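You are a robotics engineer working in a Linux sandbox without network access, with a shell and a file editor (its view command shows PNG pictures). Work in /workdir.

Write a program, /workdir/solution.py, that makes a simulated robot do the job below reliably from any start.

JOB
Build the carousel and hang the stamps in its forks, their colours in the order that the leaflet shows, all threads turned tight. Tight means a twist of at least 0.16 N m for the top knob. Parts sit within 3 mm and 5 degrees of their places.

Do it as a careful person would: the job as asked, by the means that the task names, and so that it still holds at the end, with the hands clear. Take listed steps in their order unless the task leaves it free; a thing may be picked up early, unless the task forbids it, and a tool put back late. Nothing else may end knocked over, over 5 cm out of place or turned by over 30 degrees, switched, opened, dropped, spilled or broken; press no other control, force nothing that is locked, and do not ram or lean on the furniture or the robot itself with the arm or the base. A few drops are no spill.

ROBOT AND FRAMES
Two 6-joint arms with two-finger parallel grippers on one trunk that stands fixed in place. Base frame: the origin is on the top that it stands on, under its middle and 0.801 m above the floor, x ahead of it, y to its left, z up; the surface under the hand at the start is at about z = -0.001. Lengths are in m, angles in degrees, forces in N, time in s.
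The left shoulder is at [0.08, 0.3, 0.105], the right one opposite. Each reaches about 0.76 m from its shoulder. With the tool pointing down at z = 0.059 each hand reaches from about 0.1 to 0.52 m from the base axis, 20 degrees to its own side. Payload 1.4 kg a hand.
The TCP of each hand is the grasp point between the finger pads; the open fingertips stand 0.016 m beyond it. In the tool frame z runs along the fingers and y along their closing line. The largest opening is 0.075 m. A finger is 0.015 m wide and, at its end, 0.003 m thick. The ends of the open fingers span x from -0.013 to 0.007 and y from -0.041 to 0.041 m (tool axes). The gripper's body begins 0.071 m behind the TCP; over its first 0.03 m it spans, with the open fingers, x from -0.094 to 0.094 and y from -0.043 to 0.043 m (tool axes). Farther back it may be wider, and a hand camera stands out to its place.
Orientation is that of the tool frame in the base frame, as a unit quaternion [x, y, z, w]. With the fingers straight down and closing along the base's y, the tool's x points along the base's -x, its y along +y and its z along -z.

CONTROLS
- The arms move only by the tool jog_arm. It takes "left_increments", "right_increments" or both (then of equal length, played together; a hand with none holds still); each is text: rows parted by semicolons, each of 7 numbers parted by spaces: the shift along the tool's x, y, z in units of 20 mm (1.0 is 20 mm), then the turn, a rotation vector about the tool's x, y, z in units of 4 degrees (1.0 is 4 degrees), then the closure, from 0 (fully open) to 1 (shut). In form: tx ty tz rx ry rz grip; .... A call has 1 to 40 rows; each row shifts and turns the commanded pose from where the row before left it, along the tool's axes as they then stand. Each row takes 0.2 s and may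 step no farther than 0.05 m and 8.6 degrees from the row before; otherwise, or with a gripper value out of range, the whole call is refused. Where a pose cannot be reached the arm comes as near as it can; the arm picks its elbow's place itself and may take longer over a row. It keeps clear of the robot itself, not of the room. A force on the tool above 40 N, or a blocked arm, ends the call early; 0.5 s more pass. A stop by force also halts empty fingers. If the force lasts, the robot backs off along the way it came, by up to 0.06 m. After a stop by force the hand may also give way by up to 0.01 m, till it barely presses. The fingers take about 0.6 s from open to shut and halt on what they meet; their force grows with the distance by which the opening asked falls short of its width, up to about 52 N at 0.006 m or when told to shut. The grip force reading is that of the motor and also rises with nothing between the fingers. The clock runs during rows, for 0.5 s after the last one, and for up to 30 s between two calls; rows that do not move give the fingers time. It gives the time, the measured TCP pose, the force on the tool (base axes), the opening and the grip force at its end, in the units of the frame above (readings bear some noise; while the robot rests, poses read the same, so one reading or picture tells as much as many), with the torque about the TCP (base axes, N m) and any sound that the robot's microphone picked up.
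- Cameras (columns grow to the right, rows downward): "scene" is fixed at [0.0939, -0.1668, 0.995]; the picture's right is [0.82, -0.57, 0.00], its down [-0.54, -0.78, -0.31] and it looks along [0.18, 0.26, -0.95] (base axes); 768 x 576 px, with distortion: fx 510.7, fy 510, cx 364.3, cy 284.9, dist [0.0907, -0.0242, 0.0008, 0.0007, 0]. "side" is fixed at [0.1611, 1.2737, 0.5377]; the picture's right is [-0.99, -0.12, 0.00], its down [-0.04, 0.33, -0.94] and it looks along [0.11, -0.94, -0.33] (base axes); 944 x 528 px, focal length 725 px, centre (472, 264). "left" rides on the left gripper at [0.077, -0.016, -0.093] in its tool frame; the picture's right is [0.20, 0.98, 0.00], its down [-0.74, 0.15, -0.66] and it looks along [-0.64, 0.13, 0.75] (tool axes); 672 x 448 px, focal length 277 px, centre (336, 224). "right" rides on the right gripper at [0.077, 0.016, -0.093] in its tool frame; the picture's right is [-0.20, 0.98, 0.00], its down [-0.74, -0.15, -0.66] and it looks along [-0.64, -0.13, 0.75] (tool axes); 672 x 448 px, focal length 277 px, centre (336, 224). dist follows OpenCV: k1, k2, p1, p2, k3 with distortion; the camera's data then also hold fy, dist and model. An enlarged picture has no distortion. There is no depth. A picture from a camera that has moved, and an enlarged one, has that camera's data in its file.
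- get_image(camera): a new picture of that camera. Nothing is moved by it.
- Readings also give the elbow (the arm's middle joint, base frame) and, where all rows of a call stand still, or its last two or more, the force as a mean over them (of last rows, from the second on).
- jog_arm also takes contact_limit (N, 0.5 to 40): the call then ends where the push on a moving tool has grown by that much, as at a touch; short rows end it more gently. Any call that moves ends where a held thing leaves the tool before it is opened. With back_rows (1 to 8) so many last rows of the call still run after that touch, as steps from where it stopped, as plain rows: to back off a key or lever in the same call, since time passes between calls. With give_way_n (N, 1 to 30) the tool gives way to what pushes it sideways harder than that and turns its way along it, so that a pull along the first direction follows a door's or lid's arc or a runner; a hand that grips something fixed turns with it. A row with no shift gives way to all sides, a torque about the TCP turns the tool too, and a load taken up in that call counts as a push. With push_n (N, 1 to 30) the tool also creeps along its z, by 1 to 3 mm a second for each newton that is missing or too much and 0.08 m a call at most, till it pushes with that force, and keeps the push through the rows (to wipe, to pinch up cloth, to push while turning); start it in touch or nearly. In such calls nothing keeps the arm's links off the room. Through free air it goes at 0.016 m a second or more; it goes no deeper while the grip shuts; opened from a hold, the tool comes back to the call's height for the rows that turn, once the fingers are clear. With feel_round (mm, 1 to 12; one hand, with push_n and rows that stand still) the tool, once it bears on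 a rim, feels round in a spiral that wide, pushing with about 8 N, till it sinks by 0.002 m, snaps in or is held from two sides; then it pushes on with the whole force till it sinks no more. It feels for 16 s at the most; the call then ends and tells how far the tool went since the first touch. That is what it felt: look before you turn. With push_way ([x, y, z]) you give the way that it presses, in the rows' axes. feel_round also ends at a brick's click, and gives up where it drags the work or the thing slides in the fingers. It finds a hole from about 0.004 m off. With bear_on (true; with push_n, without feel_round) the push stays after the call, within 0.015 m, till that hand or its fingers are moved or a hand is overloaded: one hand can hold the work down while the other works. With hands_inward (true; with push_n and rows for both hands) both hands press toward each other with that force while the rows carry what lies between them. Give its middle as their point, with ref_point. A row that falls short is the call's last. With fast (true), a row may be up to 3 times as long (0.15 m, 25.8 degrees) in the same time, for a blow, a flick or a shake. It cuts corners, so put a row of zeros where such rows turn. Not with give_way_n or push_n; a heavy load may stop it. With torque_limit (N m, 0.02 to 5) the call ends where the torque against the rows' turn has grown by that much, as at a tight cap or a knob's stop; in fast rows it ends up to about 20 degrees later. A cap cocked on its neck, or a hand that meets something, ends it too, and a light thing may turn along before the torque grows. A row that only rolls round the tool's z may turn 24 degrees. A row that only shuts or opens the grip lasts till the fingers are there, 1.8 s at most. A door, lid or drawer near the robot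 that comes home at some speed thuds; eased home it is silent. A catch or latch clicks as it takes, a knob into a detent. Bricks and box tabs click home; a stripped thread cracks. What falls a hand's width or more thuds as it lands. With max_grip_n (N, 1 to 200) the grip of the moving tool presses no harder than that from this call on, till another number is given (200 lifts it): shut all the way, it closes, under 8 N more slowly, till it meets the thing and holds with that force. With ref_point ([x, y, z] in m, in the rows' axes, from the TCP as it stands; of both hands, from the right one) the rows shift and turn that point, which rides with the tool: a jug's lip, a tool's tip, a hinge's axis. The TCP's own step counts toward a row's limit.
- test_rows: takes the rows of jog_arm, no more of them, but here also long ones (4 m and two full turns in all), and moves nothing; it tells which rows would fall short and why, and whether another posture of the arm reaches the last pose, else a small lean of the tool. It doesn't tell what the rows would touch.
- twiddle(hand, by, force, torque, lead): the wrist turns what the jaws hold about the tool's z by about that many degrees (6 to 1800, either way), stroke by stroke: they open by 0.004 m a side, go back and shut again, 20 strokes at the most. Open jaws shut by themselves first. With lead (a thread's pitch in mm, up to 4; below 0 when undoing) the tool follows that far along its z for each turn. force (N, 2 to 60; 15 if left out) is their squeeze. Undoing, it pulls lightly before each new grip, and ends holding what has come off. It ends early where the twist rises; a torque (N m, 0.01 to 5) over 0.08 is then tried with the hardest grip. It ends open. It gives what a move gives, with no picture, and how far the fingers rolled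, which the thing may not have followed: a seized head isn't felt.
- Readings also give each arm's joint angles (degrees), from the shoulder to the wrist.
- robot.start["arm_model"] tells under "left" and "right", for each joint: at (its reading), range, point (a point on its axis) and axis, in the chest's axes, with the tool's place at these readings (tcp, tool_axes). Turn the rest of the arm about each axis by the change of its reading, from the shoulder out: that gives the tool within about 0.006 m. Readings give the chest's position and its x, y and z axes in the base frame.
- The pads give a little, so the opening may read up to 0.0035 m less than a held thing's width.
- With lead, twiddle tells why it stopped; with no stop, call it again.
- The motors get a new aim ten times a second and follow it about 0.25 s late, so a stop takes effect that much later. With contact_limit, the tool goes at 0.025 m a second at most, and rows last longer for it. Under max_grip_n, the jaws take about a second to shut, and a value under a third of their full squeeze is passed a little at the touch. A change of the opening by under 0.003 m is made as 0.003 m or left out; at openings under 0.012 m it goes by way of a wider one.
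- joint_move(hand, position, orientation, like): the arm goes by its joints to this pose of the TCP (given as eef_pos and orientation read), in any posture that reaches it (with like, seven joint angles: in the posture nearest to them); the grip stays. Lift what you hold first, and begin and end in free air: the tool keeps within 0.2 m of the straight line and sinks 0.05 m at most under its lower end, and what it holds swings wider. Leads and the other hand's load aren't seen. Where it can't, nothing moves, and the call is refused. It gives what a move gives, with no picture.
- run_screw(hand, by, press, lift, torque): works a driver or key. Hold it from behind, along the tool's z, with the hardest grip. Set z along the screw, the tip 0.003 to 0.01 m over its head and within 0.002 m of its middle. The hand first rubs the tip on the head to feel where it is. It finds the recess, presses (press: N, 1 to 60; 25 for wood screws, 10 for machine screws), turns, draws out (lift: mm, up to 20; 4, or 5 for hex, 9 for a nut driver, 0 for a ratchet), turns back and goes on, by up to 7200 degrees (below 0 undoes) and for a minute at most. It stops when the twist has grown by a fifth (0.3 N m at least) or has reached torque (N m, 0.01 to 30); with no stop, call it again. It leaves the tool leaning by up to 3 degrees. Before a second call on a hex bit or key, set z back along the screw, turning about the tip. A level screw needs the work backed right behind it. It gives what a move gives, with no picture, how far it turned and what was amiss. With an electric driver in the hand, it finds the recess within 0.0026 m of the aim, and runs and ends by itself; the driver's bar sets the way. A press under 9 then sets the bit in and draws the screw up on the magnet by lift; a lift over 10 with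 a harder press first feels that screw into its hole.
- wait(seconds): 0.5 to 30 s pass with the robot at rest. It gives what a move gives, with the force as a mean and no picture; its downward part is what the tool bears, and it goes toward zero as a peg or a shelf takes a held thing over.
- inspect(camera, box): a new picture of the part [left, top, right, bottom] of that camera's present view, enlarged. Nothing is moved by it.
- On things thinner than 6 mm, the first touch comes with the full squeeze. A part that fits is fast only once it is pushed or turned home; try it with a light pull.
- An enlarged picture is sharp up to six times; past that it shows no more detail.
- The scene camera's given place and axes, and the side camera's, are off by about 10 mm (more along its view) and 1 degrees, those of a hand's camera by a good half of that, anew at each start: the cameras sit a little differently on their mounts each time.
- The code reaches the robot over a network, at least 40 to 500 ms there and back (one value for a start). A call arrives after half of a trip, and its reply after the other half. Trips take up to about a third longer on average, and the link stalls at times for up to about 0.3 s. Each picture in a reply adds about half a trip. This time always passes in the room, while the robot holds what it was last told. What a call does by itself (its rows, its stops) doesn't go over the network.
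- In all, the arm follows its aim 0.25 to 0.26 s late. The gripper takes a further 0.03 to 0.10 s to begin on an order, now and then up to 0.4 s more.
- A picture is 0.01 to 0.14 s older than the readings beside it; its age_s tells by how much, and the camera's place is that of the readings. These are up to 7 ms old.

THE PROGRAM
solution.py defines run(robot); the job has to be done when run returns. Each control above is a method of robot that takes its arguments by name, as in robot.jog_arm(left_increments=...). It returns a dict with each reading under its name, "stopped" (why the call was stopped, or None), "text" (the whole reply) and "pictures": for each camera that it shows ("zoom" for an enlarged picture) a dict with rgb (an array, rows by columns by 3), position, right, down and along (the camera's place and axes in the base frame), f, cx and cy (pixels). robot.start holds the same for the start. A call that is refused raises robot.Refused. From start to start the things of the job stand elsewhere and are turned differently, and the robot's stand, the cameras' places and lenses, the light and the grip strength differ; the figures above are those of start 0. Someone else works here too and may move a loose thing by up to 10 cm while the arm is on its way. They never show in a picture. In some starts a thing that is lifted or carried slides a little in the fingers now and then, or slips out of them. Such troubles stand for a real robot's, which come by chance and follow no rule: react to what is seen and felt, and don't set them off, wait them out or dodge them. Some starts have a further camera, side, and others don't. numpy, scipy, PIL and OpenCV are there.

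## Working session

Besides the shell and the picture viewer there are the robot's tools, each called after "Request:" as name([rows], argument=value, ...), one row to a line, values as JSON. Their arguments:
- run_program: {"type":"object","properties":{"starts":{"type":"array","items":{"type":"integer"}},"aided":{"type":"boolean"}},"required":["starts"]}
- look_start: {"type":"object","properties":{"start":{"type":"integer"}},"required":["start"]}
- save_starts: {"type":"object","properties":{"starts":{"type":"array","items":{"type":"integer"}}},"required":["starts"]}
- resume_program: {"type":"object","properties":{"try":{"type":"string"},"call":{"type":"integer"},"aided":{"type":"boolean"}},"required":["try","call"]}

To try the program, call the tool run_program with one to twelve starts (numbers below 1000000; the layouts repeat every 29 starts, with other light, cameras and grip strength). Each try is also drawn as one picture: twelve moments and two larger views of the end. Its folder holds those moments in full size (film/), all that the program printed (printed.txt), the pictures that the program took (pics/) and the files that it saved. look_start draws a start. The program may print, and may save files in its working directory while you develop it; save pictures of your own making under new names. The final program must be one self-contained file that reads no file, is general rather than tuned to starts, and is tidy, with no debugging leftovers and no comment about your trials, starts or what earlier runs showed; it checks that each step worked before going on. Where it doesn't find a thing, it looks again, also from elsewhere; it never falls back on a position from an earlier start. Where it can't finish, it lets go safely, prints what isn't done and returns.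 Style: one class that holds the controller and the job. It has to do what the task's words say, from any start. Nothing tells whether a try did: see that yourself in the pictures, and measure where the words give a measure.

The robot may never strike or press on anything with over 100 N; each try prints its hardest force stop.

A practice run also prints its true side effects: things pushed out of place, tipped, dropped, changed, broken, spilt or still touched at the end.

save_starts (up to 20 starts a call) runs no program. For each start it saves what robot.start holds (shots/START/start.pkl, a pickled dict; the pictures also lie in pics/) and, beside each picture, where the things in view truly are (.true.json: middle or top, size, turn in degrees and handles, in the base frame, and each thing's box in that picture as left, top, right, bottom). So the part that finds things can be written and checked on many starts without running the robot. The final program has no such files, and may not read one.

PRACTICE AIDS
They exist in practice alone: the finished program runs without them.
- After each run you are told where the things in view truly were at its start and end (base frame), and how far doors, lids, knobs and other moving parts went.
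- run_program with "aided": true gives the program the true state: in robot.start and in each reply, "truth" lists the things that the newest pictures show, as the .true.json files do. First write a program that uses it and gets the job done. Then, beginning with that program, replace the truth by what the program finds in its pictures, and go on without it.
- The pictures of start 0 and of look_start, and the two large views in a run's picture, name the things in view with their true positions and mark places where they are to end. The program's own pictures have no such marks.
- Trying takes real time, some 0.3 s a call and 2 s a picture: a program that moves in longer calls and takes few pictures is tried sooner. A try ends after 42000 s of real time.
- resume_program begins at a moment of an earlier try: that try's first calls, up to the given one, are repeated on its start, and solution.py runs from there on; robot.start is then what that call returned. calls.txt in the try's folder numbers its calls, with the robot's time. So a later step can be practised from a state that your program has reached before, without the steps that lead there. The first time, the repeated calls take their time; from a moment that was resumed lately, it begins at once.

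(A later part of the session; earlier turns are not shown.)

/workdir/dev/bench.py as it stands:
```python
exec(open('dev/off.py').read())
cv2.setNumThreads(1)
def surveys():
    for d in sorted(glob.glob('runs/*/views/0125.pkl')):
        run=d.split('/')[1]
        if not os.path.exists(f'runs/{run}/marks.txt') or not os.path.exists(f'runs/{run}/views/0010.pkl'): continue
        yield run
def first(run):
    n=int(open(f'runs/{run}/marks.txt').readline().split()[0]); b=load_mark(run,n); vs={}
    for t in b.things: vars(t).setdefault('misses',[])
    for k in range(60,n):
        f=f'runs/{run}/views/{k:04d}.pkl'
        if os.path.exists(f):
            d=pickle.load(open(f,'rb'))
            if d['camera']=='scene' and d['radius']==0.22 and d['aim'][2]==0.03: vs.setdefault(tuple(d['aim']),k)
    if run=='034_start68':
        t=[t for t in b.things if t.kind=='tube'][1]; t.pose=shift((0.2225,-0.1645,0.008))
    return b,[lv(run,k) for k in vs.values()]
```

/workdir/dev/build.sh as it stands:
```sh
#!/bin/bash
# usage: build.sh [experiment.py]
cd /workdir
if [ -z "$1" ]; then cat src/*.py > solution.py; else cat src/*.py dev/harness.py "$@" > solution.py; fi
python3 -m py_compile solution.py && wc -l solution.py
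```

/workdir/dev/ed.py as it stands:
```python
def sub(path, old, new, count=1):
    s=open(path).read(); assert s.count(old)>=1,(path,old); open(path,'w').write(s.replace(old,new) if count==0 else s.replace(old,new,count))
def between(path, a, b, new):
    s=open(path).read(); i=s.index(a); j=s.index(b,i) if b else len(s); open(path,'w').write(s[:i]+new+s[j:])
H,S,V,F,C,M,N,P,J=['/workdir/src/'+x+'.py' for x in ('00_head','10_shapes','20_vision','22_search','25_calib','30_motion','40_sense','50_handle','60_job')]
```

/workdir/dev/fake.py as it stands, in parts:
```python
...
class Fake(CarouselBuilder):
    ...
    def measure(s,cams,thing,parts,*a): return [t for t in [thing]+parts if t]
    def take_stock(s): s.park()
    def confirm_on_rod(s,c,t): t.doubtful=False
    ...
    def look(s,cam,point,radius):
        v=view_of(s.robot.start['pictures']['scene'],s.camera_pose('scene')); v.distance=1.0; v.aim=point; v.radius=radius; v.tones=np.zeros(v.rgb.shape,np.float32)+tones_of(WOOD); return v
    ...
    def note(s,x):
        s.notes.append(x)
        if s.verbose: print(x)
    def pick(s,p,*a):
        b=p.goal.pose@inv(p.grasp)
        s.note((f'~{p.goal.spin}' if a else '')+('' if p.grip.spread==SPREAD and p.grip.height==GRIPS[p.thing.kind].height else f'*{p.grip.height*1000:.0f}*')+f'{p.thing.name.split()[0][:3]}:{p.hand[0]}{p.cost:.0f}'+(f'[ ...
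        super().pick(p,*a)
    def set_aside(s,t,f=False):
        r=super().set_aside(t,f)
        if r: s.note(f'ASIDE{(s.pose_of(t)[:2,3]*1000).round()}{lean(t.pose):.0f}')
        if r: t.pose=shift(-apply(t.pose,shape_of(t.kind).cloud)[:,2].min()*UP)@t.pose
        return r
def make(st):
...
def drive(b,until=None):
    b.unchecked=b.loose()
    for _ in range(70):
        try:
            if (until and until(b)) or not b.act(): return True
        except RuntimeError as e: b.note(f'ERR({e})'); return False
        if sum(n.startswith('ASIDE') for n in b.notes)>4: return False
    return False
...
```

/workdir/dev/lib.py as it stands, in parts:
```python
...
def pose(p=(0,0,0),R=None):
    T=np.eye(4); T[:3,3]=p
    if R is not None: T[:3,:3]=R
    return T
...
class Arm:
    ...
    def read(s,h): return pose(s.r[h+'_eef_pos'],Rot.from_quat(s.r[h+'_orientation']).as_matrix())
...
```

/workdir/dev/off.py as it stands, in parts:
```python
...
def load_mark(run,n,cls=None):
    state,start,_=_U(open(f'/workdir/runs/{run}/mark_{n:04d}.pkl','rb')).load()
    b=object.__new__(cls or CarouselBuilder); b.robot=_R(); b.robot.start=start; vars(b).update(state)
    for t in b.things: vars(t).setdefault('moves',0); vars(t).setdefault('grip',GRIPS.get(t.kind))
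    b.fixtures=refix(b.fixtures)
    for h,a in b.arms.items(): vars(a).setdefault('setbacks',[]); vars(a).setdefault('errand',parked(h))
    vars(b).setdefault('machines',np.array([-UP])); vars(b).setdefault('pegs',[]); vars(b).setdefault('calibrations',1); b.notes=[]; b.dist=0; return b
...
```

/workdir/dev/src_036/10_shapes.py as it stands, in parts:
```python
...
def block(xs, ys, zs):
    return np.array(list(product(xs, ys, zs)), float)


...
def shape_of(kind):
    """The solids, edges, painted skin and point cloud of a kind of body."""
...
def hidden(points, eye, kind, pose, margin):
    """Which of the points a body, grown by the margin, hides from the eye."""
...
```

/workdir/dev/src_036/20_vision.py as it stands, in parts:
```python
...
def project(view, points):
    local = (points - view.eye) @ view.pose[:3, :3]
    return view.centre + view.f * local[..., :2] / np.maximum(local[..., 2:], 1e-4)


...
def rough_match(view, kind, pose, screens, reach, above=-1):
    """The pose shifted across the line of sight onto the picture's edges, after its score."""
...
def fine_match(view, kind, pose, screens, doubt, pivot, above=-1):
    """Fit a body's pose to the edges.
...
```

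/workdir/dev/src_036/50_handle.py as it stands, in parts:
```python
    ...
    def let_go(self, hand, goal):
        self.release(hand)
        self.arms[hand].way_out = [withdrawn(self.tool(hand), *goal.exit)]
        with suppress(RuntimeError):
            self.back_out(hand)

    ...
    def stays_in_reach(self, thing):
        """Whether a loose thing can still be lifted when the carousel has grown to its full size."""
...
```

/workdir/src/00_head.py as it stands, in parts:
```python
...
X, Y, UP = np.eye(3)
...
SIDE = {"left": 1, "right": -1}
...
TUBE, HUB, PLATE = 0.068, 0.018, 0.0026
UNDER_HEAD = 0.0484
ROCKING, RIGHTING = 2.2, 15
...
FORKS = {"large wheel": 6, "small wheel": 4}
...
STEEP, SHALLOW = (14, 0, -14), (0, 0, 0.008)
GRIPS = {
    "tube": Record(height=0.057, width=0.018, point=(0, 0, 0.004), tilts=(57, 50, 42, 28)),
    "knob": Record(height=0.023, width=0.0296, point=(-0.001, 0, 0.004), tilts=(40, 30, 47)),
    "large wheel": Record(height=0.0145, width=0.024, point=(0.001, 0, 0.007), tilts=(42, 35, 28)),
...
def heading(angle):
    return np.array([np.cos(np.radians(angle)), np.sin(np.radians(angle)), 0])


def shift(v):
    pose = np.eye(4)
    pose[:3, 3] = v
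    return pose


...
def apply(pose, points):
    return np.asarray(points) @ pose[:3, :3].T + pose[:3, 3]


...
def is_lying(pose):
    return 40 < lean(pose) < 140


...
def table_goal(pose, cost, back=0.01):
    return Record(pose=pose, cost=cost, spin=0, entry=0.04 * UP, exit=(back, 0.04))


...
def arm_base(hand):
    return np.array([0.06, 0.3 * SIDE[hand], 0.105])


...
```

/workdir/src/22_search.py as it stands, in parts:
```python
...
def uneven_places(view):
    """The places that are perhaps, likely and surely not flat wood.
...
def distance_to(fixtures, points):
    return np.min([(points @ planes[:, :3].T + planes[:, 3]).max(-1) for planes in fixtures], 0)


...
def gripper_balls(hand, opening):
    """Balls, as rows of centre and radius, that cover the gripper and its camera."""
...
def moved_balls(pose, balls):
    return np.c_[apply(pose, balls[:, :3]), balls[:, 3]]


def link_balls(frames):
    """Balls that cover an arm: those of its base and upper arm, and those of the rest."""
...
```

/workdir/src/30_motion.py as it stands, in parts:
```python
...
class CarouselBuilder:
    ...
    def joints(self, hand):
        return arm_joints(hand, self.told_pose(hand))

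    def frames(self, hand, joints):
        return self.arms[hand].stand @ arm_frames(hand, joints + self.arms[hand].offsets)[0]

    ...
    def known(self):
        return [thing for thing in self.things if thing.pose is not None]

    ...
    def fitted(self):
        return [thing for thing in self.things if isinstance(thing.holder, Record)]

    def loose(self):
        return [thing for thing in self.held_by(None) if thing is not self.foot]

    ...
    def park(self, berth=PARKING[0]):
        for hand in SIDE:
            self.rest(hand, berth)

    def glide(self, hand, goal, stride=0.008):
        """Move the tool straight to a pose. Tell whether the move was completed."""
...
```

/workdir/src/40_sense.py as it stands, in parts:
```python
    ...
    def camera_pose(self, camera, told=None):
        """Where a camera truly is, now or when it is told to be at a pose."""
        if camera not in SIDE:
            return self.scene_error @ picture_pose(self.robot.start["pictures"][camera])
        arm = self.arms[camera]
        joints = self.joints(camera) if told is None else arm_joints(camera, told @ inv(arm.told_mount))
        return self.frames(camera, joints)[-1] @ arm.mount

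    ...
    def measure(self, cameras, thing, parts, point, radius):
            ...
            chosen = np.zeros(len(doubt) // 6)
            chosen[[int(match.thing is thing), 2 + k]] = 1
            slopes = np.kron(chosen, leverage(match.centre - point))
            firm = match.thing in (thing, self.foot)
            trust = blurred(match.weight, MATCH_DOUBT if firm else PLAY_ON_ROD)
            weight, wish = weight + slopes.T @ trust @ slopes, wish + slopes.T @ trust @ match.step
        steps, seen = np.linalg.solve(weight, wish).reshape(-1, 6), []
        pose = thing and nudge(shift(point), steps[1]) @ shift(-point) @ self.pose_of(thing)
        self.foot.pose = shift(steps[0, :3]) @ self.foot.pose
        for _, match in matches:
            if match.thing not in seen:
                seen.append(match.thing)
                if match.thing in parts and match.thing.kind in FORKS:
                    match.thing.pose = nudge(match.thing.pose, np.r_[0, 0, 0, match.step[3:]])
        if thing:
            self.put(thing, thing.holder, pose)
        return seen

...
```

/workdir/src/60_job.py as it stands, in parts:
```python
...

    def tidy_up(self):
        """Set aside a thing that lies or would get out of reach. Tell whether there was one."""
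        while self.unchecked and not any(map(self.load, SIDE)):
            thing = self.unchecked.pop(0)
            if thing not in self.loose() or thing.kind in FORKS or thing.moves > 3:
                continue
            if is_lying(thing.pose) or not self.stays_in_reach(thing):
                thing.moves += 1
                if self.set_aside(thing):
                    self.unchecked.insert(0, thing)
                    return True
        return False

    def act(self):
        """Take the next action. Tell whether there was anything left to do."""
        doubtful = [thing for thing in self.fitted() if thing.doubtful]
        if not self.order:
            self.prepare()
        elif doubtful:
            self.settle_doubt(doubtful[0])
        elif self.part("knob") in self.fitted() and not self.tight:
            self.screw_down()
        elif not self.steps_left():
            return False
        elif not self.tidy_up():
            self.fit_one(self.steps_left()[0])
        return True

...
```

```bash
cd /workdir && rm -rf /tmp/cal && awk 'length>104' src/*.py; cat dev/e9.py dev/S; dev/build.sh dev/e9.py
```

```text
import resource
RESUME = None
PATIENCE = 9
def run(robot):
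    b = begin(robot, RESUME)
    try:
        b.build(); b.finish()
    except Exception: traceback.print_exc(file=sys.stdout)
    log('END', resource.getrusage(resource.RUSAGE_SELF).ru_maxrss // 1024, 'MB')
#!/bin/bash
# short summary of runs with a prefix
cd /workdir; for d in $(ls -d runs/$1*); do echo "== $d"; python3 - $d <<'PY'
import sys,re
out=[];n=0
for l in open(sys.argv[1]+'/log.txt'):
    l=l.strip(); m=re.match(r'\[(\d+) t(\d+) c(\d+)\] *(.*)',l)
    if not m: out.append(f'\n  <{n}> '+l[:150]+'\n  '); continue
    n=m[1];s=m[4]
    if s.startswith('PICK'):
        w=s.split(); h='l' if ' left ' in s else 'r'; c=re.search(r'cost (\S+)',s)[1]
        out.append(('~'+w[-1] if w[-1]!='0' else '')+f'{w[1][:3]}:{h}{float(c):.0f}')
    elif s.startswith('PUT'): out.append(f'PUT@{n}')
    elif s.startswith('SOUND'): out.append(f'{s[12:50]}@{n}')
    elif s.startswith('STOPPED'): out.append(f'stop@{n}'+('' if 'as much as was asked' in s else '('+s[8:90]+')'))
    elif s.startswith('find') and 'False' in s: out.append(f'unfound({s[5:-12]})')
    elif s.startswith('shows') and 'True' not in s: out.append(f'({s})')
    elif s.startswith('END'): out.append(f'END n{n} t{m[2]} c{m[3]} {s[4:]}')
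print('  '+re.sub(r'\n\s+\n','\n',' '.join(out))[:int(2600)])
PY
done
2577 solution.py
```

Request:
run_program(starts=[100,63,119,95,99])

```text
start 100: the program ran to its end; ended at 792 s after 875 calls; force stops 0; side effects: none; picture: runs/037_start100/film.png
truly, at the start (base frame, m): carousel foot middle [0.306, 0.223, 0.094], turned -85.0 degrees; spacer tube middle [0.171, 0.083, 0.025], turned 139.0 degrees; large wheel middle [0.338, 0.038, 0.008], turned -80.0 degrees; office stamp middle [0.263, 0.431, 0.033], turned -52.0 degrees; office stamp middle [0.295, 0.514, 0.033], turned -80.0 degrees; office stamp middle [0.215, 0.573, 0.033], turned -80.0 degrees; office stamp middle [0.165, 0.542, 0.033], turned 1.0 degrees; office stamp middle [0.174, 0.419, 0.033], turned -80.0 degrees; office stamp middle [0.346, 0.344, 0.033], turned -128.0 degrees; spacer tube middle [0.248, -0.14, 0.033], turned -66.0 degrees; small wheel middle [0.395, -0.112, 0.008], turned -80.0 degrees; office stamp middle [0.282, 0.585, 0.033], turned -80.0 degrees; office stamp middle [0.161, 0.49, 0.033], turned -80.0 degrees; office stamp middle [0.216, 0.349, 0.033], turned -87.0 degrees; office stamp middle [0.244, 0.498, 0.033], turned -154.0 degrees; top knob middle [0.184, 0.013, 0.007], turned 166.0 degrees
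truly, at the end (base frame, m): carousel foot middle [0.353, 0.234, 0.094], turned -84.0 degrees; spacer tube middle [0.353, 0.234, 0.047], turned -149.0 degrees; large wheel middle [0.353, 0.234, 0.131], turned -43.0 degrees; office stamp middle [0.278, 0.062, 0.033], turned -112.0 degrees; office stamp middle [0.295, 0.514, 0.033], turned -80.0 degrees; office stamp middle [0.215, 0.573, 0.033], turned -80.0 degrees; office stamp middle [0.384, 0.439, 0.002], turned -13.0 degrees; office stamp middle [0.174, 0.419, 0.033], turned -80.0 degrees; office stamp middle [0.162, -0.097, 0.025], turned 150.0 degrees; spacer tube middle [0.248, -0.14, 0.033], turned -66.0 degrees; small wheel middle [0.395, -0.111, 0.008], turned -80.0 degrees; office stamp middle [0.282, 0.585, 0.033], turned -80.0 degrees; office stamp middle [0.161, 0.49, 0.033], turned -80.0 degrees; office stamp middle [0.216, 0.349, 0.033], turned -87.0 degrees; office stamp middle [0.244, 0.498, 0.033], turned -154.0 degrees; top knob middle [0.184, 0.013, 0.007], turned 166.0 degrees

start 63: the program ran to its end; ended at 1442 s after 1409 calls; force stops 0; side effects: none; picture: runs/037_start63/film.png
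truly, at the start (base frame, m): carousel foot middle [0.273, 0.163, 0.097], turned -161.0 degrees; spacer tube middle [0.1, -0.177, 0.028], turned -93.0 degrees; large wheel middle [0.265, -0.027, 0.011], turned -90.0 degrees; office stamp middle [0.238, 0.398, 0.036], turned 165.0 degrees; office stamp middle [0.301, 0.444, 0.036], turned -90.0 degrees; office stamp middle [0.233, 0.516, 0.036], turned -90.0 degrees; office stamp middle [0.185, 0.513, 0.036], turned 22.0 degrees; office stamp middle [0.165, 0.372, 0.036], turned -90.0 degrees; office stamp middle [0.233, 0.3, 0.036], turned -90.0 degrees; spacer tube middle [0.201, -0.182, 0.036], turned -99.0 degrees; small wheel middle [0.294, -0.185, 0.011], turned -90.0 degrees; office stamp middle [0.301, 0.516, 0.036], turned -90.0 degrees; office stamp middle [0.165, 0.444, 0.036], turned -90.0 degrees; office stamp middle [0.165, 0.3, 0.036], turned -90.0 degrees; office stamp middle [0.233, 0.444, 0.036], turned -90.0 degrees; top knob middle [0.05, -0.156, 0.007], turned 72.0 degrees
truly, at the end (base frame, m): carousel foot middle [0.275, 0.169, 0.097], turned 117.0 degrees; spacer tube middle [0.276, 0.169, 0.136], turned -74.0 degrees; large wheel middle [0.275, 0.169, 0.093], turned 7.0 degrees; office stamp middle [0.304, 0.234, 0.073], turned -23.0 degrees; office stamp middle [0.233, 0.226, 0.073], turned -143.0 degrees; office stamp middle [0.205, 0.16, 0.073], turned -83.0 degrees; office stamp middle [0.247, 0.104, 0.073], turned -23.0 degrees; office stamp middle [0.317, 0.111, 0.073], turned 38.0 degrees; office stamp middle [0.346, 0.178, 0.073], turned 97.0 degrees; spacer tube middle [0.275, 0.169, 0.05], turned -149.0 degrees; small wheel middle [0.276, 0.169, 0.179], turned 92.0 degrees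; office stamp middle [0.274, 0.209, 0.159], turned -178.0 degrees; office stamp middle [0.235, 0.168, 0.159], turned -88.0 degrees; office stamp middle [0.276, 0.129, 0.159], turned 1.0 degrees; office stamp middle [0.318, 0.171, 0.159], turned 91.0 degrees; top knob middle [0.275, 0.169, 0.205], turned 5.0 degrees

start 119: the program ran to its end; ended at 1689 s after 1204 calls; force stops 0; side effects: none; picture: runs/037_start119/film.png
truly, at the start (base frame, m): carousel foot middle [0.325, 0.157, 0.101], turned 77.0 degrees; spacer tube middle [0.22, -0.147, 0.031], turned -100.0 degrees; large wheel middle [0.35, -0.036, 0.014], turned -85.0 degrees; office stamp middle [0.234, 0.358, 0.039], turned 167.0 degrees; office stamp middle [0.346, 0.439, 0.039], turned -85.0 degrees; office stamp middle [0.275, 0.483, 0.039], turned -53.0 degrees; office stamp middle [0.204, 0.499, 0.039], turned -85.0 degrees; office stamp middle [0.343, 0.369, 0.039], turned 137.0 degrees; office stamp middle [0.291, 0.29, 0.039], turned -85.0 degrees; spacer tube middle [0.245, -0.206, 0.039], turned -151.0 degrees; small wheel middle [0.385, -0.21, 0.014], turned -155.0 degrees; office stamp middle [0.339, 0.511, 0.039], turned -85.0 degrees; office stamp middle [0.21, 0.427, 0.039], turned -85.0 degrees; office stamp middle [0.223, 0.284, 0.039], turned -85.0 degrees; office stamp middle [0.278, 0.433, 0.039], turned -85.0 degrees; top knob middle [0.182, 0.15, 0.014], turned -113.0 degrees
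truly, at the end (base frame, m): carousel foot middle [0.327, 0.164, 0.101], turned 27.0 degrees; spacer tube middle [0.327, 0.163, 0.053], turned -111.0 degrees; large wheel middle [0.327, 0.163, 0.096], turned 44.0 degrees; office stamp middle [0.259, 0.183, 0.076], turned 74.0 degrees; office stamp middle [0.276, 0.113, 0.076], turned -46.0 degrees; office stamp middle [0.344, 0.094, 0.076], turned 14.0 degrees; office stamp middle [0.397, 0.142, 0.076], turned 74.0 degrees; office stamp middle [0.378, 0.213, 0.076], turned -46.0 degrees; office stamp middle [0.311, 0.232, 0.076], turned -167.0 degrees; spacer tube middle [0.327, 0.164, 0.139], turned -142.0 degrees; small wheel middle [0.328, 0.164, 0.182], turned -2.0 degrees; office stamp middle [0.37, 0.163, 0.162], turned 90.0 degrees; office stamp middle [0.329, 0.206, 0.162], turned 179.0 degrees; office stamp middle [0.288, 0.166, 0.162], turned -92.0 degrees; office stamp middle [0.327, 0.123, 0.162], turned 0.0 degrees; top knob middle [0.327, 0.164, 0.208], turned 173.0 degrees

start 95: the program ran to its end; ended at 1613 s after 1073 calls; force stops 0; side effects: none; picture: runs/037_start95/film.png
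truly, at the start (base frame, m): carousel foot middle [0.306, -0.026, 0.101], turned -96.0 degrees; spacer tube middle [0.139, -0.358, 0.006], turned 96.0 degrees; large wheel middle [0.319, -0.211, 0.014], turned -94.0 degrees; office stamp middle [0.346, 0.212, 0.039], turned -14.0 degrees; office stamp middle [0.388, 0.259, 0.039], turned -94.0 degrees; office stamp middle [0.33, 0.308, 0.039], turned -180.0 degrees; office stamp middle [0.263, 0.351, 0.039], turned -160.0 degrees; office stamp middle [0.259, 0.214, 0.039], turned 128.0 degrees; office stamp middle [0.401, 0.108, 0.039], turned 153.0 degrees; spacer tube middle [0.213, -0.394, 0.039], turned 122.0 degrees; small wheel middle [0.364, -0.394, 0.014], turned -14.0 degrees; office stamp middle [0.391, 0.309, 0.039], turned -28.0 degrees; office stamp middle [0.262, 0.283, 0.039], turned 98.0 degrees; office stamp middle [0.243, 0.125, 0.039], turned -94.0 degrees; office stamp middle [0.32, 0.264, 0.039], turned -94.0 degrees; top knob middle [0.197, -0.162, 0.022], turned 30.0 degrees
truly, at the end (base frame, m): carousel foot middle [0.303, -0.02, 0.101], turned -148.0 degrees; spacer tube middle [0.303, -0.02, 0.139], turned 65.0 degrees; large wheel middle [0.303, -0.02, 0.096], turned -44.0 degrees; office stamp middle [0.321, 0.049, 0.076], turned -13.0 degrees; office stamp middle [0.252, 0.03, 0.076], turned -134.0 degrees; office stamp middle [0.235, -0.04, 0.076], turned 105.0 degrees; office stamp middle [0.286, -0.089, 0.076], turned 167.0 degrees; office stamp middle [0.354, -0.069, 0.076], turned -132.0 degrees; office stamp middle [0.371, 0.001, 0.076], turned 106.0 degrees; spacer tube middle [0.303, -0.021, 0.053], turned -157.0 degrees; small wheel middle [0.303, -0.02, 0.182],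 turned 173.0 degrees; office stamp middle [0.346, -0.026, 0.162], turned 83.0 degrees; office stamp middle [0.308, 0.02, 0.162], turned -8.0 degrees; office stamp middle [0.264, -0.015, 0.162], turned -99.0 degrees; office stamp middle [0.298, -0.061, 0.162], turned -8.0 degrees; top knob middle [0.303, -0.02, 0.208], turned -59.0 degrees

start 99: the program ran to its end; ended at 1765 s after 1088 calls; force stops 0; side effects: none; picture: runs/037_start99/film.png
truly, at the start (base frame, m): carousel foot middle [0.355, 0.105, 0.099], turned -91.0 degrees; spacer tube middle [0.196, 0.149, 0.03], turned -91.0 degrees; large wheel middle [0.309, -0.094, 0.013], turned -99.0 degrees; office stamp middle [0.37, 0.325, 0.038], turned 158.0 degrees; office stamp middle [0.419, 0.369, 0.038], turned -99.0 degrees; office stamp middle [0.381, 0.463, 0.038], turned -98.0 degrees; office stamp middle [0.295, 0.461, 0.038], turned -99.0 degrees; office stamp middle [0.273, 0.319, 0.038], turned -99.0 degrees; office stamp middle [0.33, 0.237, 0.038], turned -99.0 degrees; spacer tube middle [0.21, -0.23, 0.038], turned -89.0 degrees; small wheel middle [0.312, -0.28, 0.013], turned -127.0 degrees; office stamp middle [0.43, 0.44, 0.038], turned -99.0 degrees; office stamp middle [0.284, 0.39, 0.038], turned -99.0 degrees; office stamp middle [0.421, 0.197, 0.038], turned -33.0 degrees; office stamp middle [0.352, 0.379, 0.038], turned -99.0 degrees; top knob middle [0.145, -0.094, 0.012], turned -84.0 degrees
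truly, at the end (base frame, m): carousel foot middle [0.363, 0.109, 0.099], turned 176.0 degrees; spacer tube middle [0.363, 0.109, 0.052], turned -168.0 degrees; large wheel middle [0.363, 0.109, 0.095], turned -8.0 degrees; office stamp middle [0.389, 0.043, 0.075], turned -159.0 degrees; office stamp middle [0.433, 0.099, 0.075], turned 82.0 degrees; office stamp middle [0.407, 0.165, 0.075], turned 141.0 degrees; office stamp middle [0.337, 0.175, 0.075], turned -158.0 degrees; office stamp middle [0.292, 0.119, 0.075], turned -98.0 degrees; office stamp middle [0.318, 0.054, 0.075], turned -38.0 degrees; spacer tube middle [0.364, 0.109, 0.138], turned -128.0 degrees; small wheel middle [0.364, 0.11, 0.181], turned -18.0 degrees; office stamp middle [0.403, 0.097, 0.161], turned 74.0 degrees; office stamp middle [0.377, 0.151, 0.161], turned 163.0 degrees; office stamp middle [0.324, 0.122, 0.161], turned 73.0 degrees; office stamp middle [0.351, 0.072, 0.161], turned -17.0 degrees; top knob middle [0.363, 0.109, 0.207], turned -136.0 degrees
```

```bash
cd /workdir && dev/S 037
```

```text
== runs/037_start100
  
  <19> Looking again: the cameras do not agree.
   bla:l6 PUT@309 tub:l4 lar:l4 
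  <465> Looking again: the large wheel is not in its place.
  <506> Looking again: the large wheel is not in its place.
   gre:l2 
  <667> Looking again: the green stamp is not seen at the large wheel.
  <697> Looking again: the green stamp is not seen at the large wheel.
  <727> Looking again: the green stamp is not seen at the large wheel.
   stop@756(stopped in row 17 (left hand): the held thing left the tool; the commanded pose is) thud@756 
  <756> Looking again: the green stamp slipped out of the fingers.
   red:l3 
  <842> Looking again: the red stamp is not seen at the large wheel.
   PUT@860 
  <873> Not done: 6 x large stamp not fitted; 1 x tube not fitted; 1 x small wheel not fitted; 1 x knob not fitted; 4 x small stamp not fitted; the knob is no
   END n875 t792 c121 427 MB
== runs/037_start119
  tub:l4 lar:l4 ora:l2 yel:l2 gre:l7 ~90ora:l9 red:l3 bla:l3 ~60ora:r8 blu:l3 tub:l1 sma:l6 kno:l2 pin:l2 ~-60pin:l10 whi:l2 ~-90whi:l13 pur:l3 ~-90pur:l14 tea:l6 (shows blue stamp None [0.71]) 
  <1193> The carousel is built and filled.
   END n1204 t1689 c146 415 MB
== runs/037_start63
  kno:r18 PUT@206 tea:r19 PUT@305 tub:l5 lar:l4 gre:l3 yel:l3 ora:l5 ~90yel:l10 red:l4 ~60red:l8 bla:l5 blu:l13 tub:l3 sma:l1 kno:r5 pin:l2 whi:l5 ~-60whi:l11 ~-60whi:l12 tea:r3 pur:l6 
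  <1398> The carousel is built and filled.
   END n1409 t1442 c152 373 MB
== runs/037_start95
  tub:r5 lar:l5 ora:l2 yel:l3 blu:r6 gre:l6 ~90ora:l9 red:l4 bla:l4 tub:r16 sma:r0 kno:r2 pin:l2 whi:l6 ~90whi:r14 tea:l2 ~60pin:r8 pur:l3 
  <1062> The carousel is built and filled.
   END n1073 t1613 c146 451 MB
== runs/037_start99
  tub:r4 lar:l4 bla:l2 blu:l4 red:l5 ~90blu:l8 gre:l2 yel:l3 ~60yel:l8 ora:l3 tub:l1 sma:r4 kno:l1 pin:l2 whi:l2 ~-90whi:l10 pur:l3 ~-90pur:l10 ~-30pin:r8 tea:l10 
  <1077> The carousel is built and filled.
   END n1088 t1765 c146 400 MB
```

```bash
cd /workdir && grep -v "find .*stamp True" runs/037_start100/log.txt | cut -c1-170 | head -75
```

```text
[19 t17 c1] find foot True (array([304.25, 226.13, 103.93]), 0)
Looking again: the cameras do not agree.
[134 t135 c16] find foot True (array([350.73, 236.29, 103.91]), 0)
[263 t267 c38] find large wheel True (array([336.13,  37.48,  14.57]), 0)
[264 t267 c38] find small wheel True (array([ 393.63, -111.83,   15.2 ]), 0)
[265 t267 c38] find tube True (array([ 246.21, -140.45,   39.54]), 0)
[266 t267 c39] find tube True (array([169.5 ,  81.86,  36.88]), 0)
[267 t267 c39] find knob True (array([183.04,  12.32,  16.57]), 0)
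[299 t294 c41] PICK black stamp left cost 6.4 grip 60/16 pick 10/38 place -72/38 [340. 345.  66.] [ 160. -100.    8.] 0
[303 t308 c41]  see black stamp [0.74] [ 1.9 -0.7  3.9 -0.5 -0.3  0.2]
[305 t311 c41]  see black stamp [0.77] [ 0.6 -1.   0.2 -0.1  0.3 -0.3]
[309 t316 c41]  see black stamp [0.76] [ 0.4  0.4  0.5 -0.1 -0.1  0.1]
[309 t316 c41] PUT DOWN black stamp [ 160. -100.    8.] 0
[312 t321 c42]  see black stamp [0.78] [-0.2  1.1 -0.3 -0.  -0.3 -0.1]
[325 t336 c42]  see black stamp [0.76] [ 0.8 -0.1  1.  -0.9  0.1  0.6]
[365 t337 c45] PICK tube left cost 3.8 grip 57/16 pick -90/57 place -17/57 [170.  85.  62.] [351. 234.  23.] 0
[368 t350 c45]  see tube [0.88] [ 0.7  0.4 -3.2 -0.6 -0.1 -0.1]
[370 t352 c45]  see tube [0.79] [ 0.4 -0.5 -0.4  0.1  0.1 -0.2]
[375 t358 c45]  see tube [0.78] [ 0.1  0.8  0.6 -3.8 -0.6 -0.1]
[382 t371 c46]  rod [ -2.9  -1.  227.5] lean 4.2 [0.88, 0.69, 0.76, 0.68]
[387 t376 c46]  rod [  0.5   0.4 210.4] lean 0.2 [0.86, 0.74, 0.87, 0.67]
[392 t382 c46]  down 199 True [0.5, -0.1, 0.2, 0.3, -0.2]
[394 t382 c46]  rod [ -0.1   0.5 198.4] lean 0.2 [0.85, 0.74, 0.8, 0.8]
[398 t386 c46]  down 188 True [0.0, -0.0, -0.6, 0.3]
[407 t396 c46]  down 71 True [0.2, 1.6, 0.9, 0.3, 0.4, 0.9, 1.0, 1.1, 0.7]
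[410 t400 c47]  onrod [0.68]
[411 t401 c47] PICK large wheel left cost 3.5 grip 14/16 pick -50/42 place -13/42 [334.  40.  26.] [352. 235. 120.] 0
[417 t414 c48]  see large wheel [0.73] [ 1.5 -2.3  1.6 -0.4 -0.   0.1]
[420 t417 c48]  see large wheel [0.82] [ 0.5  0.5 -0.  -0.1  0.1  0.1]
[425 t423 c50]  see large wheel [0.8] [-0.3  0.3  0.1 -0.  -0.8  4.7]
[434 t439 c51]  rod [ -1.9   0.1 227.1] lean 0.6 [0.81, 0.77, 0.71, 0.72]
[440 t445 c52]  rod [ -0.6  -0.3 211.4] lean 0.1 [0.78, 0.81, 0.71, 0.72]
[445 t451 c52]  down 199 True [-0.1, -0.4, -1.1, -0.8, -0.3]
[447 t451 c54]  rod [  0.5   0.7 197.8] lean 0.2 [0.77, 0.82, 0.71, 0.85]
[455 t462 c54]  down 188 True [-1.1, -0.4, 1.6, 4.4, 0.1, 0.1, 1.0, -0.2]
[461 t468 c54]  down 127 True [-0.2, -1.7, -1.5, -1.7, -1.9, 2.4]
[465 t473 c56]  onrod [0.14, 0.11]
Looking again: the large wheel is not in its place.
[471 t492 c56]  turn large wheel 0
[472 t492 c57]  shows large wheel True [0.69]
[497 t496 c64] find small wheel True (array([ 393.84, -111.55,   15.01]), 0)
[498 t496 c64] find tube True (array([ 246.42, -140.03,   39.13]), 0)
[499 t496 c64] find knob True (array([183.03,  12.33,  16.57]), 0)
[506 t524 c67]  onrod [0.23, 0.13]
Looking again: the large wheel is not in its place.
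[513 t544 c67]  turn large wheel -6
[514 t544 c68]  shows large wheel True [0.7]
[535 t544 c74] find small wheel True (array([ 393.83, -111.55,   15.04]), 0)
[536 t544 c75] find tube True (array([ 246.41, -140.04,   38.87]), 0)
[537 t544 c75] find knob True (array([183.02,  12.34,  16.58]), 0)
[543 t574 c76]  onrod [0.74]
[648 t576 c78] PICK green stamp left cost 2.0 grip 60/16 pick 100/28 place -33/28 [163. 539.  69.] [297. 278.  73.] 0
[655 t608 c78]  see green stamp [0.79] [ 0.1  0.1  3.1  0.3  0.2 -0.5]
[657 t610 c78]  see green stamp [0.82] [-0.5  0.6 -0.2 -0.  -0.1  0. ]
[661 t615 c78]  see green stamp [0.8] [ 0.1  0.1  0.6  0.1 -0.1 -0.2]
[667 t622 c80]  fork unseen [0.77, 0.15]
Looking again: the green stamp is not seen at the large wheel.
[670 t628 c80]  turn large wheel 0
[691 t628 c86] find small wheel True (array([ 393.84, -111.55,   15.03]), 0)
[692 t628 c87] find tube True (array([ 246.4 , -140.04,   38.91]), 0)
[693 t628 c87] find knob True (array([183.03,  12.35,  16.58]), 1)
[697 t648 c89]  fork unseen [0.78, 0.2]
Looking again: the green stamp is not seen at the large wheel.
[700 t656 c89]  turn large wheel 0
[721 t656 c95] find small wheel True (array([ 393.83, -111.55,   15.13]), 0)
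[722 t656 c96] find tube True (array([ 246.41, -140.04,   39.04]), 0)
[723 t656 c96] find knob True (array([183.05,  12.34,  16.57]), 0)
[727 t674 c98]  fork unseen [0.79, 0.24]
Looking again: the green stamp is not seen at the large wheel.
[730 t679 c98]  turn large wheel 0
[751 t679 c105] find small wheel True (array([ 393.83, -111.55,   15.08]), 0)
[752 t679 c105] find tube True (array([ 246.42, -140.04,   38.88]), 0)
[753 t679 c105] find knob True (array([183.04,  12.35,  16.57]), 0)
[756 t698 c106] STOPPED stopped in row 17 (left hand): the held thing left the tool; the commanded pose is now the measured one
[756 t698 c106] SOUND heard thud
```

View /workdir/runs/037_start100/film.png

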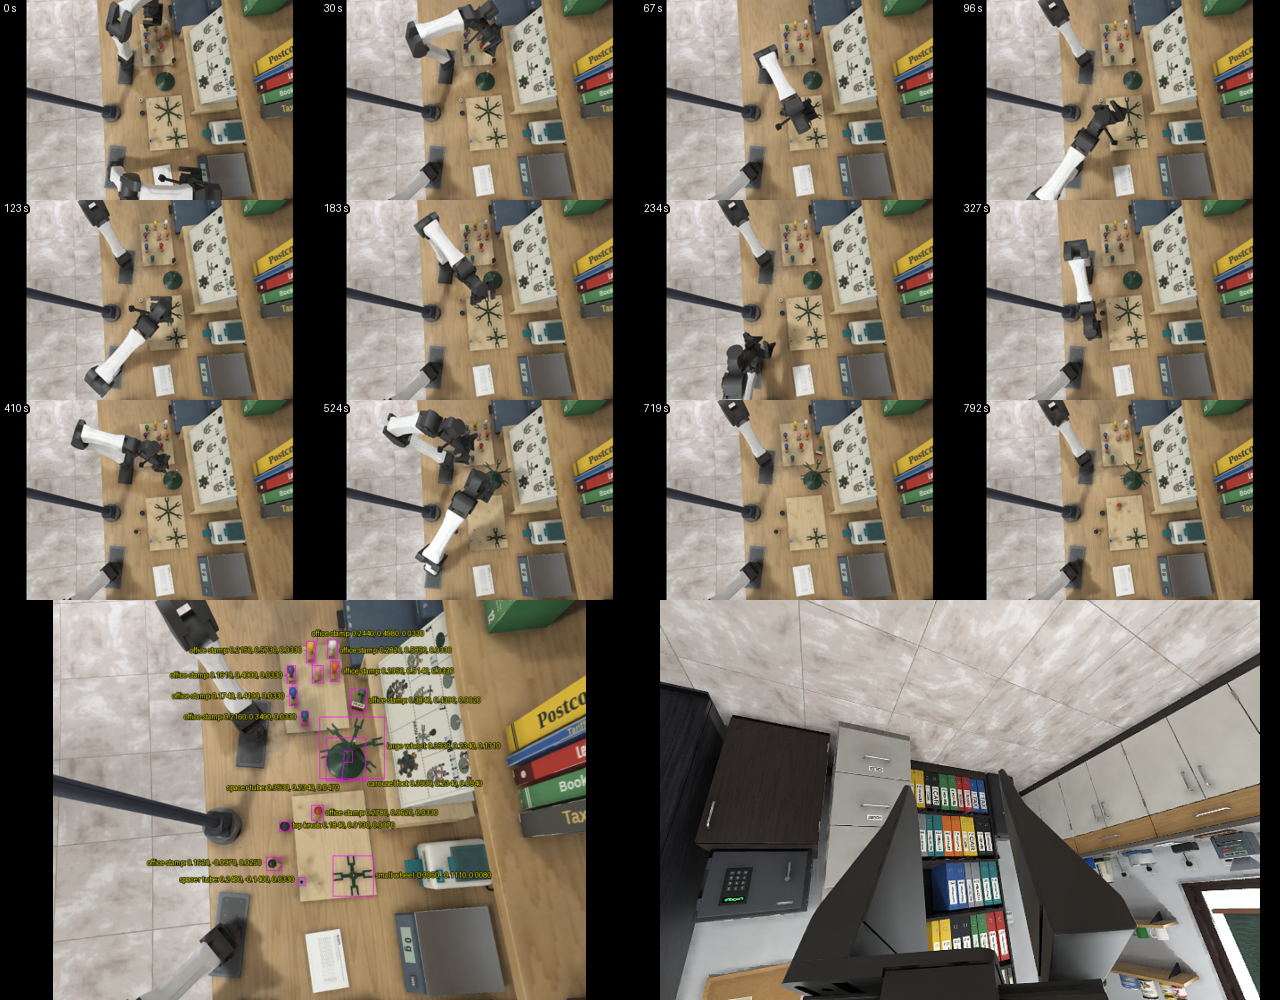

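```bash
cd /workdir && cat > /tmp/c8.py <<'EOF'
exec(open('/workdir/dev/cal.py').read())
run='037_start100'
n=int(open(f'runs/{run}/marks.txt').readline().split()[0]); b=load_mark(run,n)
old=shift((0.304,0.2235,0)); rod=cKDTree(apply(old,shape_of('foot').cloud))
Jn=np.loadtxt(f'runs/{run}/joints.txt'); Jn=Jn[Jn[:,0]<125]; out=[]; prev={}
for row in Jn:
    h='left' if row[1]>0 else 'right'; path=[prev.get(h,row[21:27]),row[21:27],row[15:21]]; prev[h]=row[15:21]; g=[]
    for a,c in zip(path,path[1:]):
        for q in np.linspace(a,c,20):
            fr=b.frames(h,q); near,far=link_balls(fr); balls=np.vstack([near,far,moved_balls(fr[-1],gripper_balls(h,0.075))])
            g.append(((rod.query(balls[:,:3])[0]-np.maximum(balls[:,3],0)).min(),norm(fr[-1,:3,3]-apply(old,0.1*UP))))
    out.append((int(row[0]),*(np.min(g,0)*1000).round().astype(int).tolist()))
print(out)
for k in range(70,122):
    if os.path.exists(f'runs/{run}/views/{k:04d}.pkl'):
        v=lv(run,k)
        if v.radius!=1: continue
        v.pose=b.camera_pose(v.camera,v.told); v.eye=v.pose[:3,3]; v.distance=0.35
        print(k,[round(float(fine_match(v,'foot',rough_match(v,'foot',f,(),0.008)[1],(),[0.004]*3+[1,1,.1],0.1*UP).score),2) for f in (old,b.foot.pose)],end=' ')
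print(); print(distance_to(b.fixtures[4:],np.array([apply(f,0.135*UP) for f in (old,b.foot.pose)])))
for r in surveys():
    b=load_mark(r,int(open(f'runs/{r}/marks.txt').readline().split()[0])); print(r[9:],round(1000*distance_to(b.fixtures[4:],apply(b.foot.pose,0.135*UP))),end='; ')
EOF
python3 /tmp/c8.py
```

```text
[(1, 148, 366), (2, 148, 369), (4, 148, 369), (5, 443, 526), (6, 443, 526), (8, 443, 526), (23, 148, 321), (27, 114, 211), (30, 71, 158), (33, 60, 158), (37, 85, 192), (40, 65, 141), (43, 47, 141), (47, 59, 142), (50, 64, 142), (53, 73, 134), (57, 68, 134), (60, 92, 164), (63, 114, 164), (67, 148, 211), (69, 148, 245), (72, 64, 176), (74, 440, 498), (78, 401, 474), (81, 373, 443), (84, 323, 398), (88, 203, 260), (91, 203, 260), (94, 292, 339), (98, 292, 350), (101, 179, 256), (104, 179, 256), (108, 195, 272), (111, 131, 217), (114, 98, 201), (118, 98, 200), (120, 139, 209), (123, 139, 209)]
75 [0.23, 0.76] 79 [0.21, 0.66] 82 [0.19, 0.64] 85 [0.25, 0.68] 89 [0.11, 0.78] 92 [0.26, 0.75] 95 [0.16, 0.75] 99 [0.09, 0.72] 102 [0.35, 0.73] 105 [0.11, 0.67] 109 [0.12, 0.7] 112 [0.17, 0.74] 115 [0.12, 0.69] 119 [0.06, 0.75] 
[0.12 0.07]
11 170; 6 158; 34 127; 38 143; 39 166; 35 158; 36 177; 37 156; 40 171; 62 163; 29 119; 30 133; 32 169; 42 120; 43 108; 58 121; 59 134; 63 126; 67 144; 68 166; 64 160; 66 155; 68 166; 70 138; 92 131; 100 120; 88 133; 90 171; 94 177; 100 72; 119 169; 63 127; 
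```

```bash
cd /workdir && cat > /tmp/e.py <<'EOF'
exec(open('/workdir/dev/ed.py').read())
sub(H,'''GRIPS = {
''','''GRIPS = {
    "foot": Record(height=0.17, width=0.008, point=(-0.003, 0, 0), tilts=(42, 35, 50, 28)),
''')
sub(N,'''        self.foot.pose = shift(steps[0, :3]) @ self.foot.pose
''','''        self.foot.pose = shift(steps[0, :3]) @ self.foot.pose
        self.foot.pose[2, 3] = np.clip(self.foot.pose[2, 3], -0.012, 0.012)
''')
open(P,'a').write('''
    def headroom(self, places):
        """How far a carousel's axis at the places is from the desk's fixtures."""
        return np.min([distance_to(self.fixtures, places + up * UP) for up in (0.1, 0.135, 0.2)], 0)

    def shift_foot(self):
        """Take the foot by its rod and stand it nearby, where the top is flat and the wheels have room."""
        foot, here, ticks = self.foot, self.foot.pose[:3, 3], np.linspace(-0.1, 0.1, 21)
        self.park()
        view, grid = self.look("scene", here, 0.2), here + block(ticks, ticks, [0])
        uneven = np.vstack(uneven_places(view))
        uneven = uneven[~hidden(uneven, view.eye, "foot", foot.pose, 0.008)]
        costs = (cKDTree(uneven).query_ball_point(grid, 0.07, return_length=True) / 20
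                 + np.maximum(0.135 - self.headroom(grid), 0) / 0.004 + norm(grid - here, axis=1) / 0.02)
        plan = self.plan(foot, [table_goal(shift(grid[k]), costs[k], 0.04) for k in costs.argsort()[:8]])
        if plan is None:
            raise RuntimeError("the foot stands too near to the furniture and cannot be moved")
        try:
            self.pick(plan, 0.012)
            tool = shift(plan.goal.pose[:3, 3] - here) @ plan.tool
            self.glide(plan.hand, shift(0.012 * UP) @ tool, 0.004)
            self.glide(plan.hand, tool, 0.003)
        finally:
            self.let_go(plan.hand, plan.goal)
            foot.pose = shift(apply(foot.pose, foot.grip.height * UP) * (1, 1, 0))
        self.take_stock()
''')
between(J,"    def tidy_up(self):","    def act(self):",'''    def tidy_up(self):
        """Move a thing that lies, is cramped or would get out of reach. Tell whether there was one."""
        while self.unchecked and not any(map(self.load, SIDE)):
            thing = self.unchecked.pop(0)
            if thing.holder or thing.kind in FORKS or thing.moves > 3:
                continue
            if thing is self.foot:
                if len(self.fitted()) < 2 and self.headroom(thing.pose[:3, 3]) < WHEEL_ROOM:
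                    thing.moves += 1
                    self.shift_foot()
                    return True
            elif is_lying(thing.pose) or not self.stays_in_reach(thing):
                thing.moves += 1
                if self.set_aside(thing):
                    self.unchecked.insert(0, thing)
                    return True
        return False

''')
sub(H,"UNDER_HEAD = 0.0484","UNDER_HEAD, WHEEL_ROOM = 0.0484, 0.102")
sub('/workdir/dev/fake.py',"def take_stock(s): s.park()","def take_stock(s): s.park(); s.unchecked=sorted(s.known(),key=lambda t:not is_lying(t.pose)); s.note(f'FOOT{(s.foot.pose[:2,3]*1000).round()}')")
sub('/workdir/dev/fake.py',"b.unchecked=b.loose()","b.unchecked=sorted(b.known(),key=lambda t:not is_lying(t.pose))")
EOF
python3 /tmp/e.py; python3 dev/fake.py 13; cat > /tmp/ff.py <<'EOF'
exec(open('/workdir/dev/fake.py').read())
rng=np.random.default_rng(int(sys.argv[1]))
for st in [0,1,3,4,5,6,7,8,9,10,11,12,14][int(sys.argv[1])%2::2]*2:
    b=make(st); p0=b.foot.pose[:3,3].copy(); tree=cKDTree(np.vstack([apply(t.pose,shape_of(t.kind).cloud)[:,:2] for t in b.loose()]))
    while True:
        d=heading(rng.uniform(0,360))*rng.uniform(0.05,0.1)
        if tree.query((p0+d)[:2])[0]>0.075 and b.headroom(p0+d)>0.01: break
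    b.foot.pose=shift(p0+d); t0=time.time(); ok=drive(b)
    print(st,((p0+d)[:2]*1000).round(),round(1000*b.headroom(p0+d)),ok,len(b.notes),' '.join(n for n in b.notes if not ok or n[:3] in('foo','FOO','ASI'))[-200:],flush=True)
EOF
(timeout 560 python3 /tmp/ff.py 0 & timeout 560 python3 /tmp/ff.py 1; wait) 2>&1
```

```text
13 16 True 23s real pegs tub:l4 lar:l4 gre:l2 blu:l3 ~60gre:l8 yel:l3 ~60yel:l8 ora:l3 ~60ora:l8 red:l2 ~60red:l8 bla:l4 tub:l1 sma:l1 kno:l1 screw:l40/90 pur:l4 tea:l6 ~60pur:l10 ~60pur:l16 whi:l2 ~60whi:l10 pin:l7
0 [422. 107.] 74 True 25 FOOT[362. 127.]
1 [352. 168.] 151 True 26 ASIDE[160.  40.]0 ASIDE[180. -40.]0
3 [368. 166.] 112 True 22 
4 [303.  99.] 196 True 22 
6 [239. 100.] 140 True 25 ASIDE[ 240. -400.]0 ASIDE[ 380. -380.]0
5 [368. 163.] 28 True 31 ASIDE[180. 120.]0 FOOT[268. 173.] ASIDE[ 260. -380.]0 ASIDE[160.  80.]0
8 [261. -33.] 161 True 20 
10 [242.  87.] 141 True 23 
7 [343. 152.] 111 True 26 ASIDE[143.   9.]88 ASIDE[200.  60.]0
12 [301. 121.] 176 True 21 
9 [264. 201.] 164 True 26 ASIDE[ 300. -300.]0
1 [431.  51.] 79 True 24 FOOT[361.  51.]
11 [203.  93.] 105 True 23 
4 [408.  71.] 101 True 24 FOOT[368.  71.]
14 [387. 181.] 34 True 28 FOOT[287. 191.] ASIDE[160.  80.]0 ASIDE[ 240. -400.]0
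6 [254. 163.] 155 True 28 ASIDE[ 240. -400.]0 ASIDE[160.  40.]0 ASIDE[380.  60.]0
0 [411.  57.] 78 True 24 FOOT[351.  57.]
8 [277.   3.] 187 True 22 
3 [263. 190.] 164 True 27 ASIDE[160.  20.]0 ASIDE[180. -60.]0 ASIDE[ 240. -340.]0
10 [370. 200.] 106 True 23 ASIDE[200. 120.]0
12 [407.  47.] 73 True 24 FOOT[337.  57.]
5 [336. 208.] 61 True 32 ASIDE[180. 120.]0 FOOT[256. 218.] ASIDE[320. 360.]0 ASIDE[ 240. -380.]0
7 [256. 259.] 156 False 24 DE[ 240. -400.]0 tub:l6 lar:l5 ora:l3 red:l6 bla:l9 ~-60ora:l12 yel:l4 gre:l8 ~-90ora:l19 blu:l5 tub:l2 sma:l2 kno:r3 ASIDE[260.   0.]0 kno:l1 screw:l40/75 whi:l6 ERR(the small wheel cannot be turned)
9 [287. 271.] 173 True 28 ASIDE[180. -60.]0 ASIDE[ 300. -300.]0
11 [188. 130.] 90 True 24 FOOT[238. 130.]
14 [377. 112.] 37 True 24 FOOT[277. 142.]
```

```bash
cd /workdir && cat > /tmp/e.py <<'EOF'
exec(open('/workdir/dev/ed.py').read())
between(P,"    def headroom(self","        foot, here, ticks",'''    def headroom(self, places):
        """How much room a carousel has at the places, from the fixtures and the arms' shoulders."""
        return np.min([distance_to(self.fixtures, places + up * UP) for up in (0.1, 0.135, 0.2)]
                      + [norm(places - arm_base(hand), axis=-1) - 0.148 for hand in SIDE], 0)

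    def shift_foot(self):
        """Take the foot by its rod and stand it nearby, on a flat place with room for the wheels."""
''')
sub(P,'''        costs = (cKDTree(uneven).query_ball_point(grid, 0.07, return_length=True) / 20
                 + np.maximum(0.135 - self.headroom(grid), 0) / 0.004 + norm(grid - here, axis=1) / 0.02)
        plan = self.plan(foot, [table_goal(shift(grid[k]), costs[k], 0.04) for k in costs.argsort()[:8]])
''','''        bumps = cKDTree(uneven).query_ball_point(grid, 0.07, return_length=True)
        lack = np.maximum(1.3 * WHEEL_ROOM - self.headroom(grid), 0)
        costs = bumps / 20 + lack / 0.004 + norm(grid - here, axis=1) / 0.02
        goals = [table_goal(shift(grid[k]), costs[k], 0.04) for k in costs.argsort()[:8]]
        plan = self.plan(foot, goals)
''')
sub(P,"the foot stands too near to the furniture and cannot be moved","the foot is cramped and cannot be moved")
EOF
python3 /tmp/e.py; awk 'length>104' src/*.py; cat dev/res.sh; head -3 runs/037_start100/marks.txt; cat > /tmp/u.py <<'EOF'
exec(open('/workdir/dev/bench.py').read())
ims=[]
for run in list(surveys())[::-3][:12]:
    b,views=first(run); here=b.foot.pose[:3,3]; v=min(views,key=lambda v:norm(v.aim-here)); im=v.rgb[...,::-1].copy()
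    for P,col in zip(uneven_places(v),((255,0,0),(0,255,0),(0,0,255))):
        P=P[~hidden(P,v.eye,'foot',b.foot.pose,0.008)]
        for u in project(v,P): cv2.circle(im,tuple(u.astype(int)),1,col,-1)
    ims.append(cv2.resize(cv2.getRectSubPix(im,(440,440),tuple(project(v,here))),(330,330)))
ims+=[0*ims[0]]*(-len(ims)%4)
cv2.imwrite('/tmp/m.jpg',np.vstack([np.hstack(ims[k:k+4]) for k in range(0,len(ims),4)]))
EOF
python3 /tmp/u.py
```

```text
#!/bin/bash
# usage: res.sh run mark "stop lambda"
cd /workdir; sed "s|^RESUME = None|RESUME = '$1/mark_$(printf %04d $2).pkl'\nSTOP = ${3:-None}|" dev/e9.py > /tmp/e9r.py
[ -n "$3" ] && sed -i 's/b.build(); b.finish()/b.take_stock0 = b.take_stock; b.take_stock = lambda: STOP(b) or b.take_stock0(); globals().update(MARKS=False); b.build()/' /tmp/e9r.py
dev/build.sh /tmp/e9r.py
268 0268
326 0326
376 0376
```

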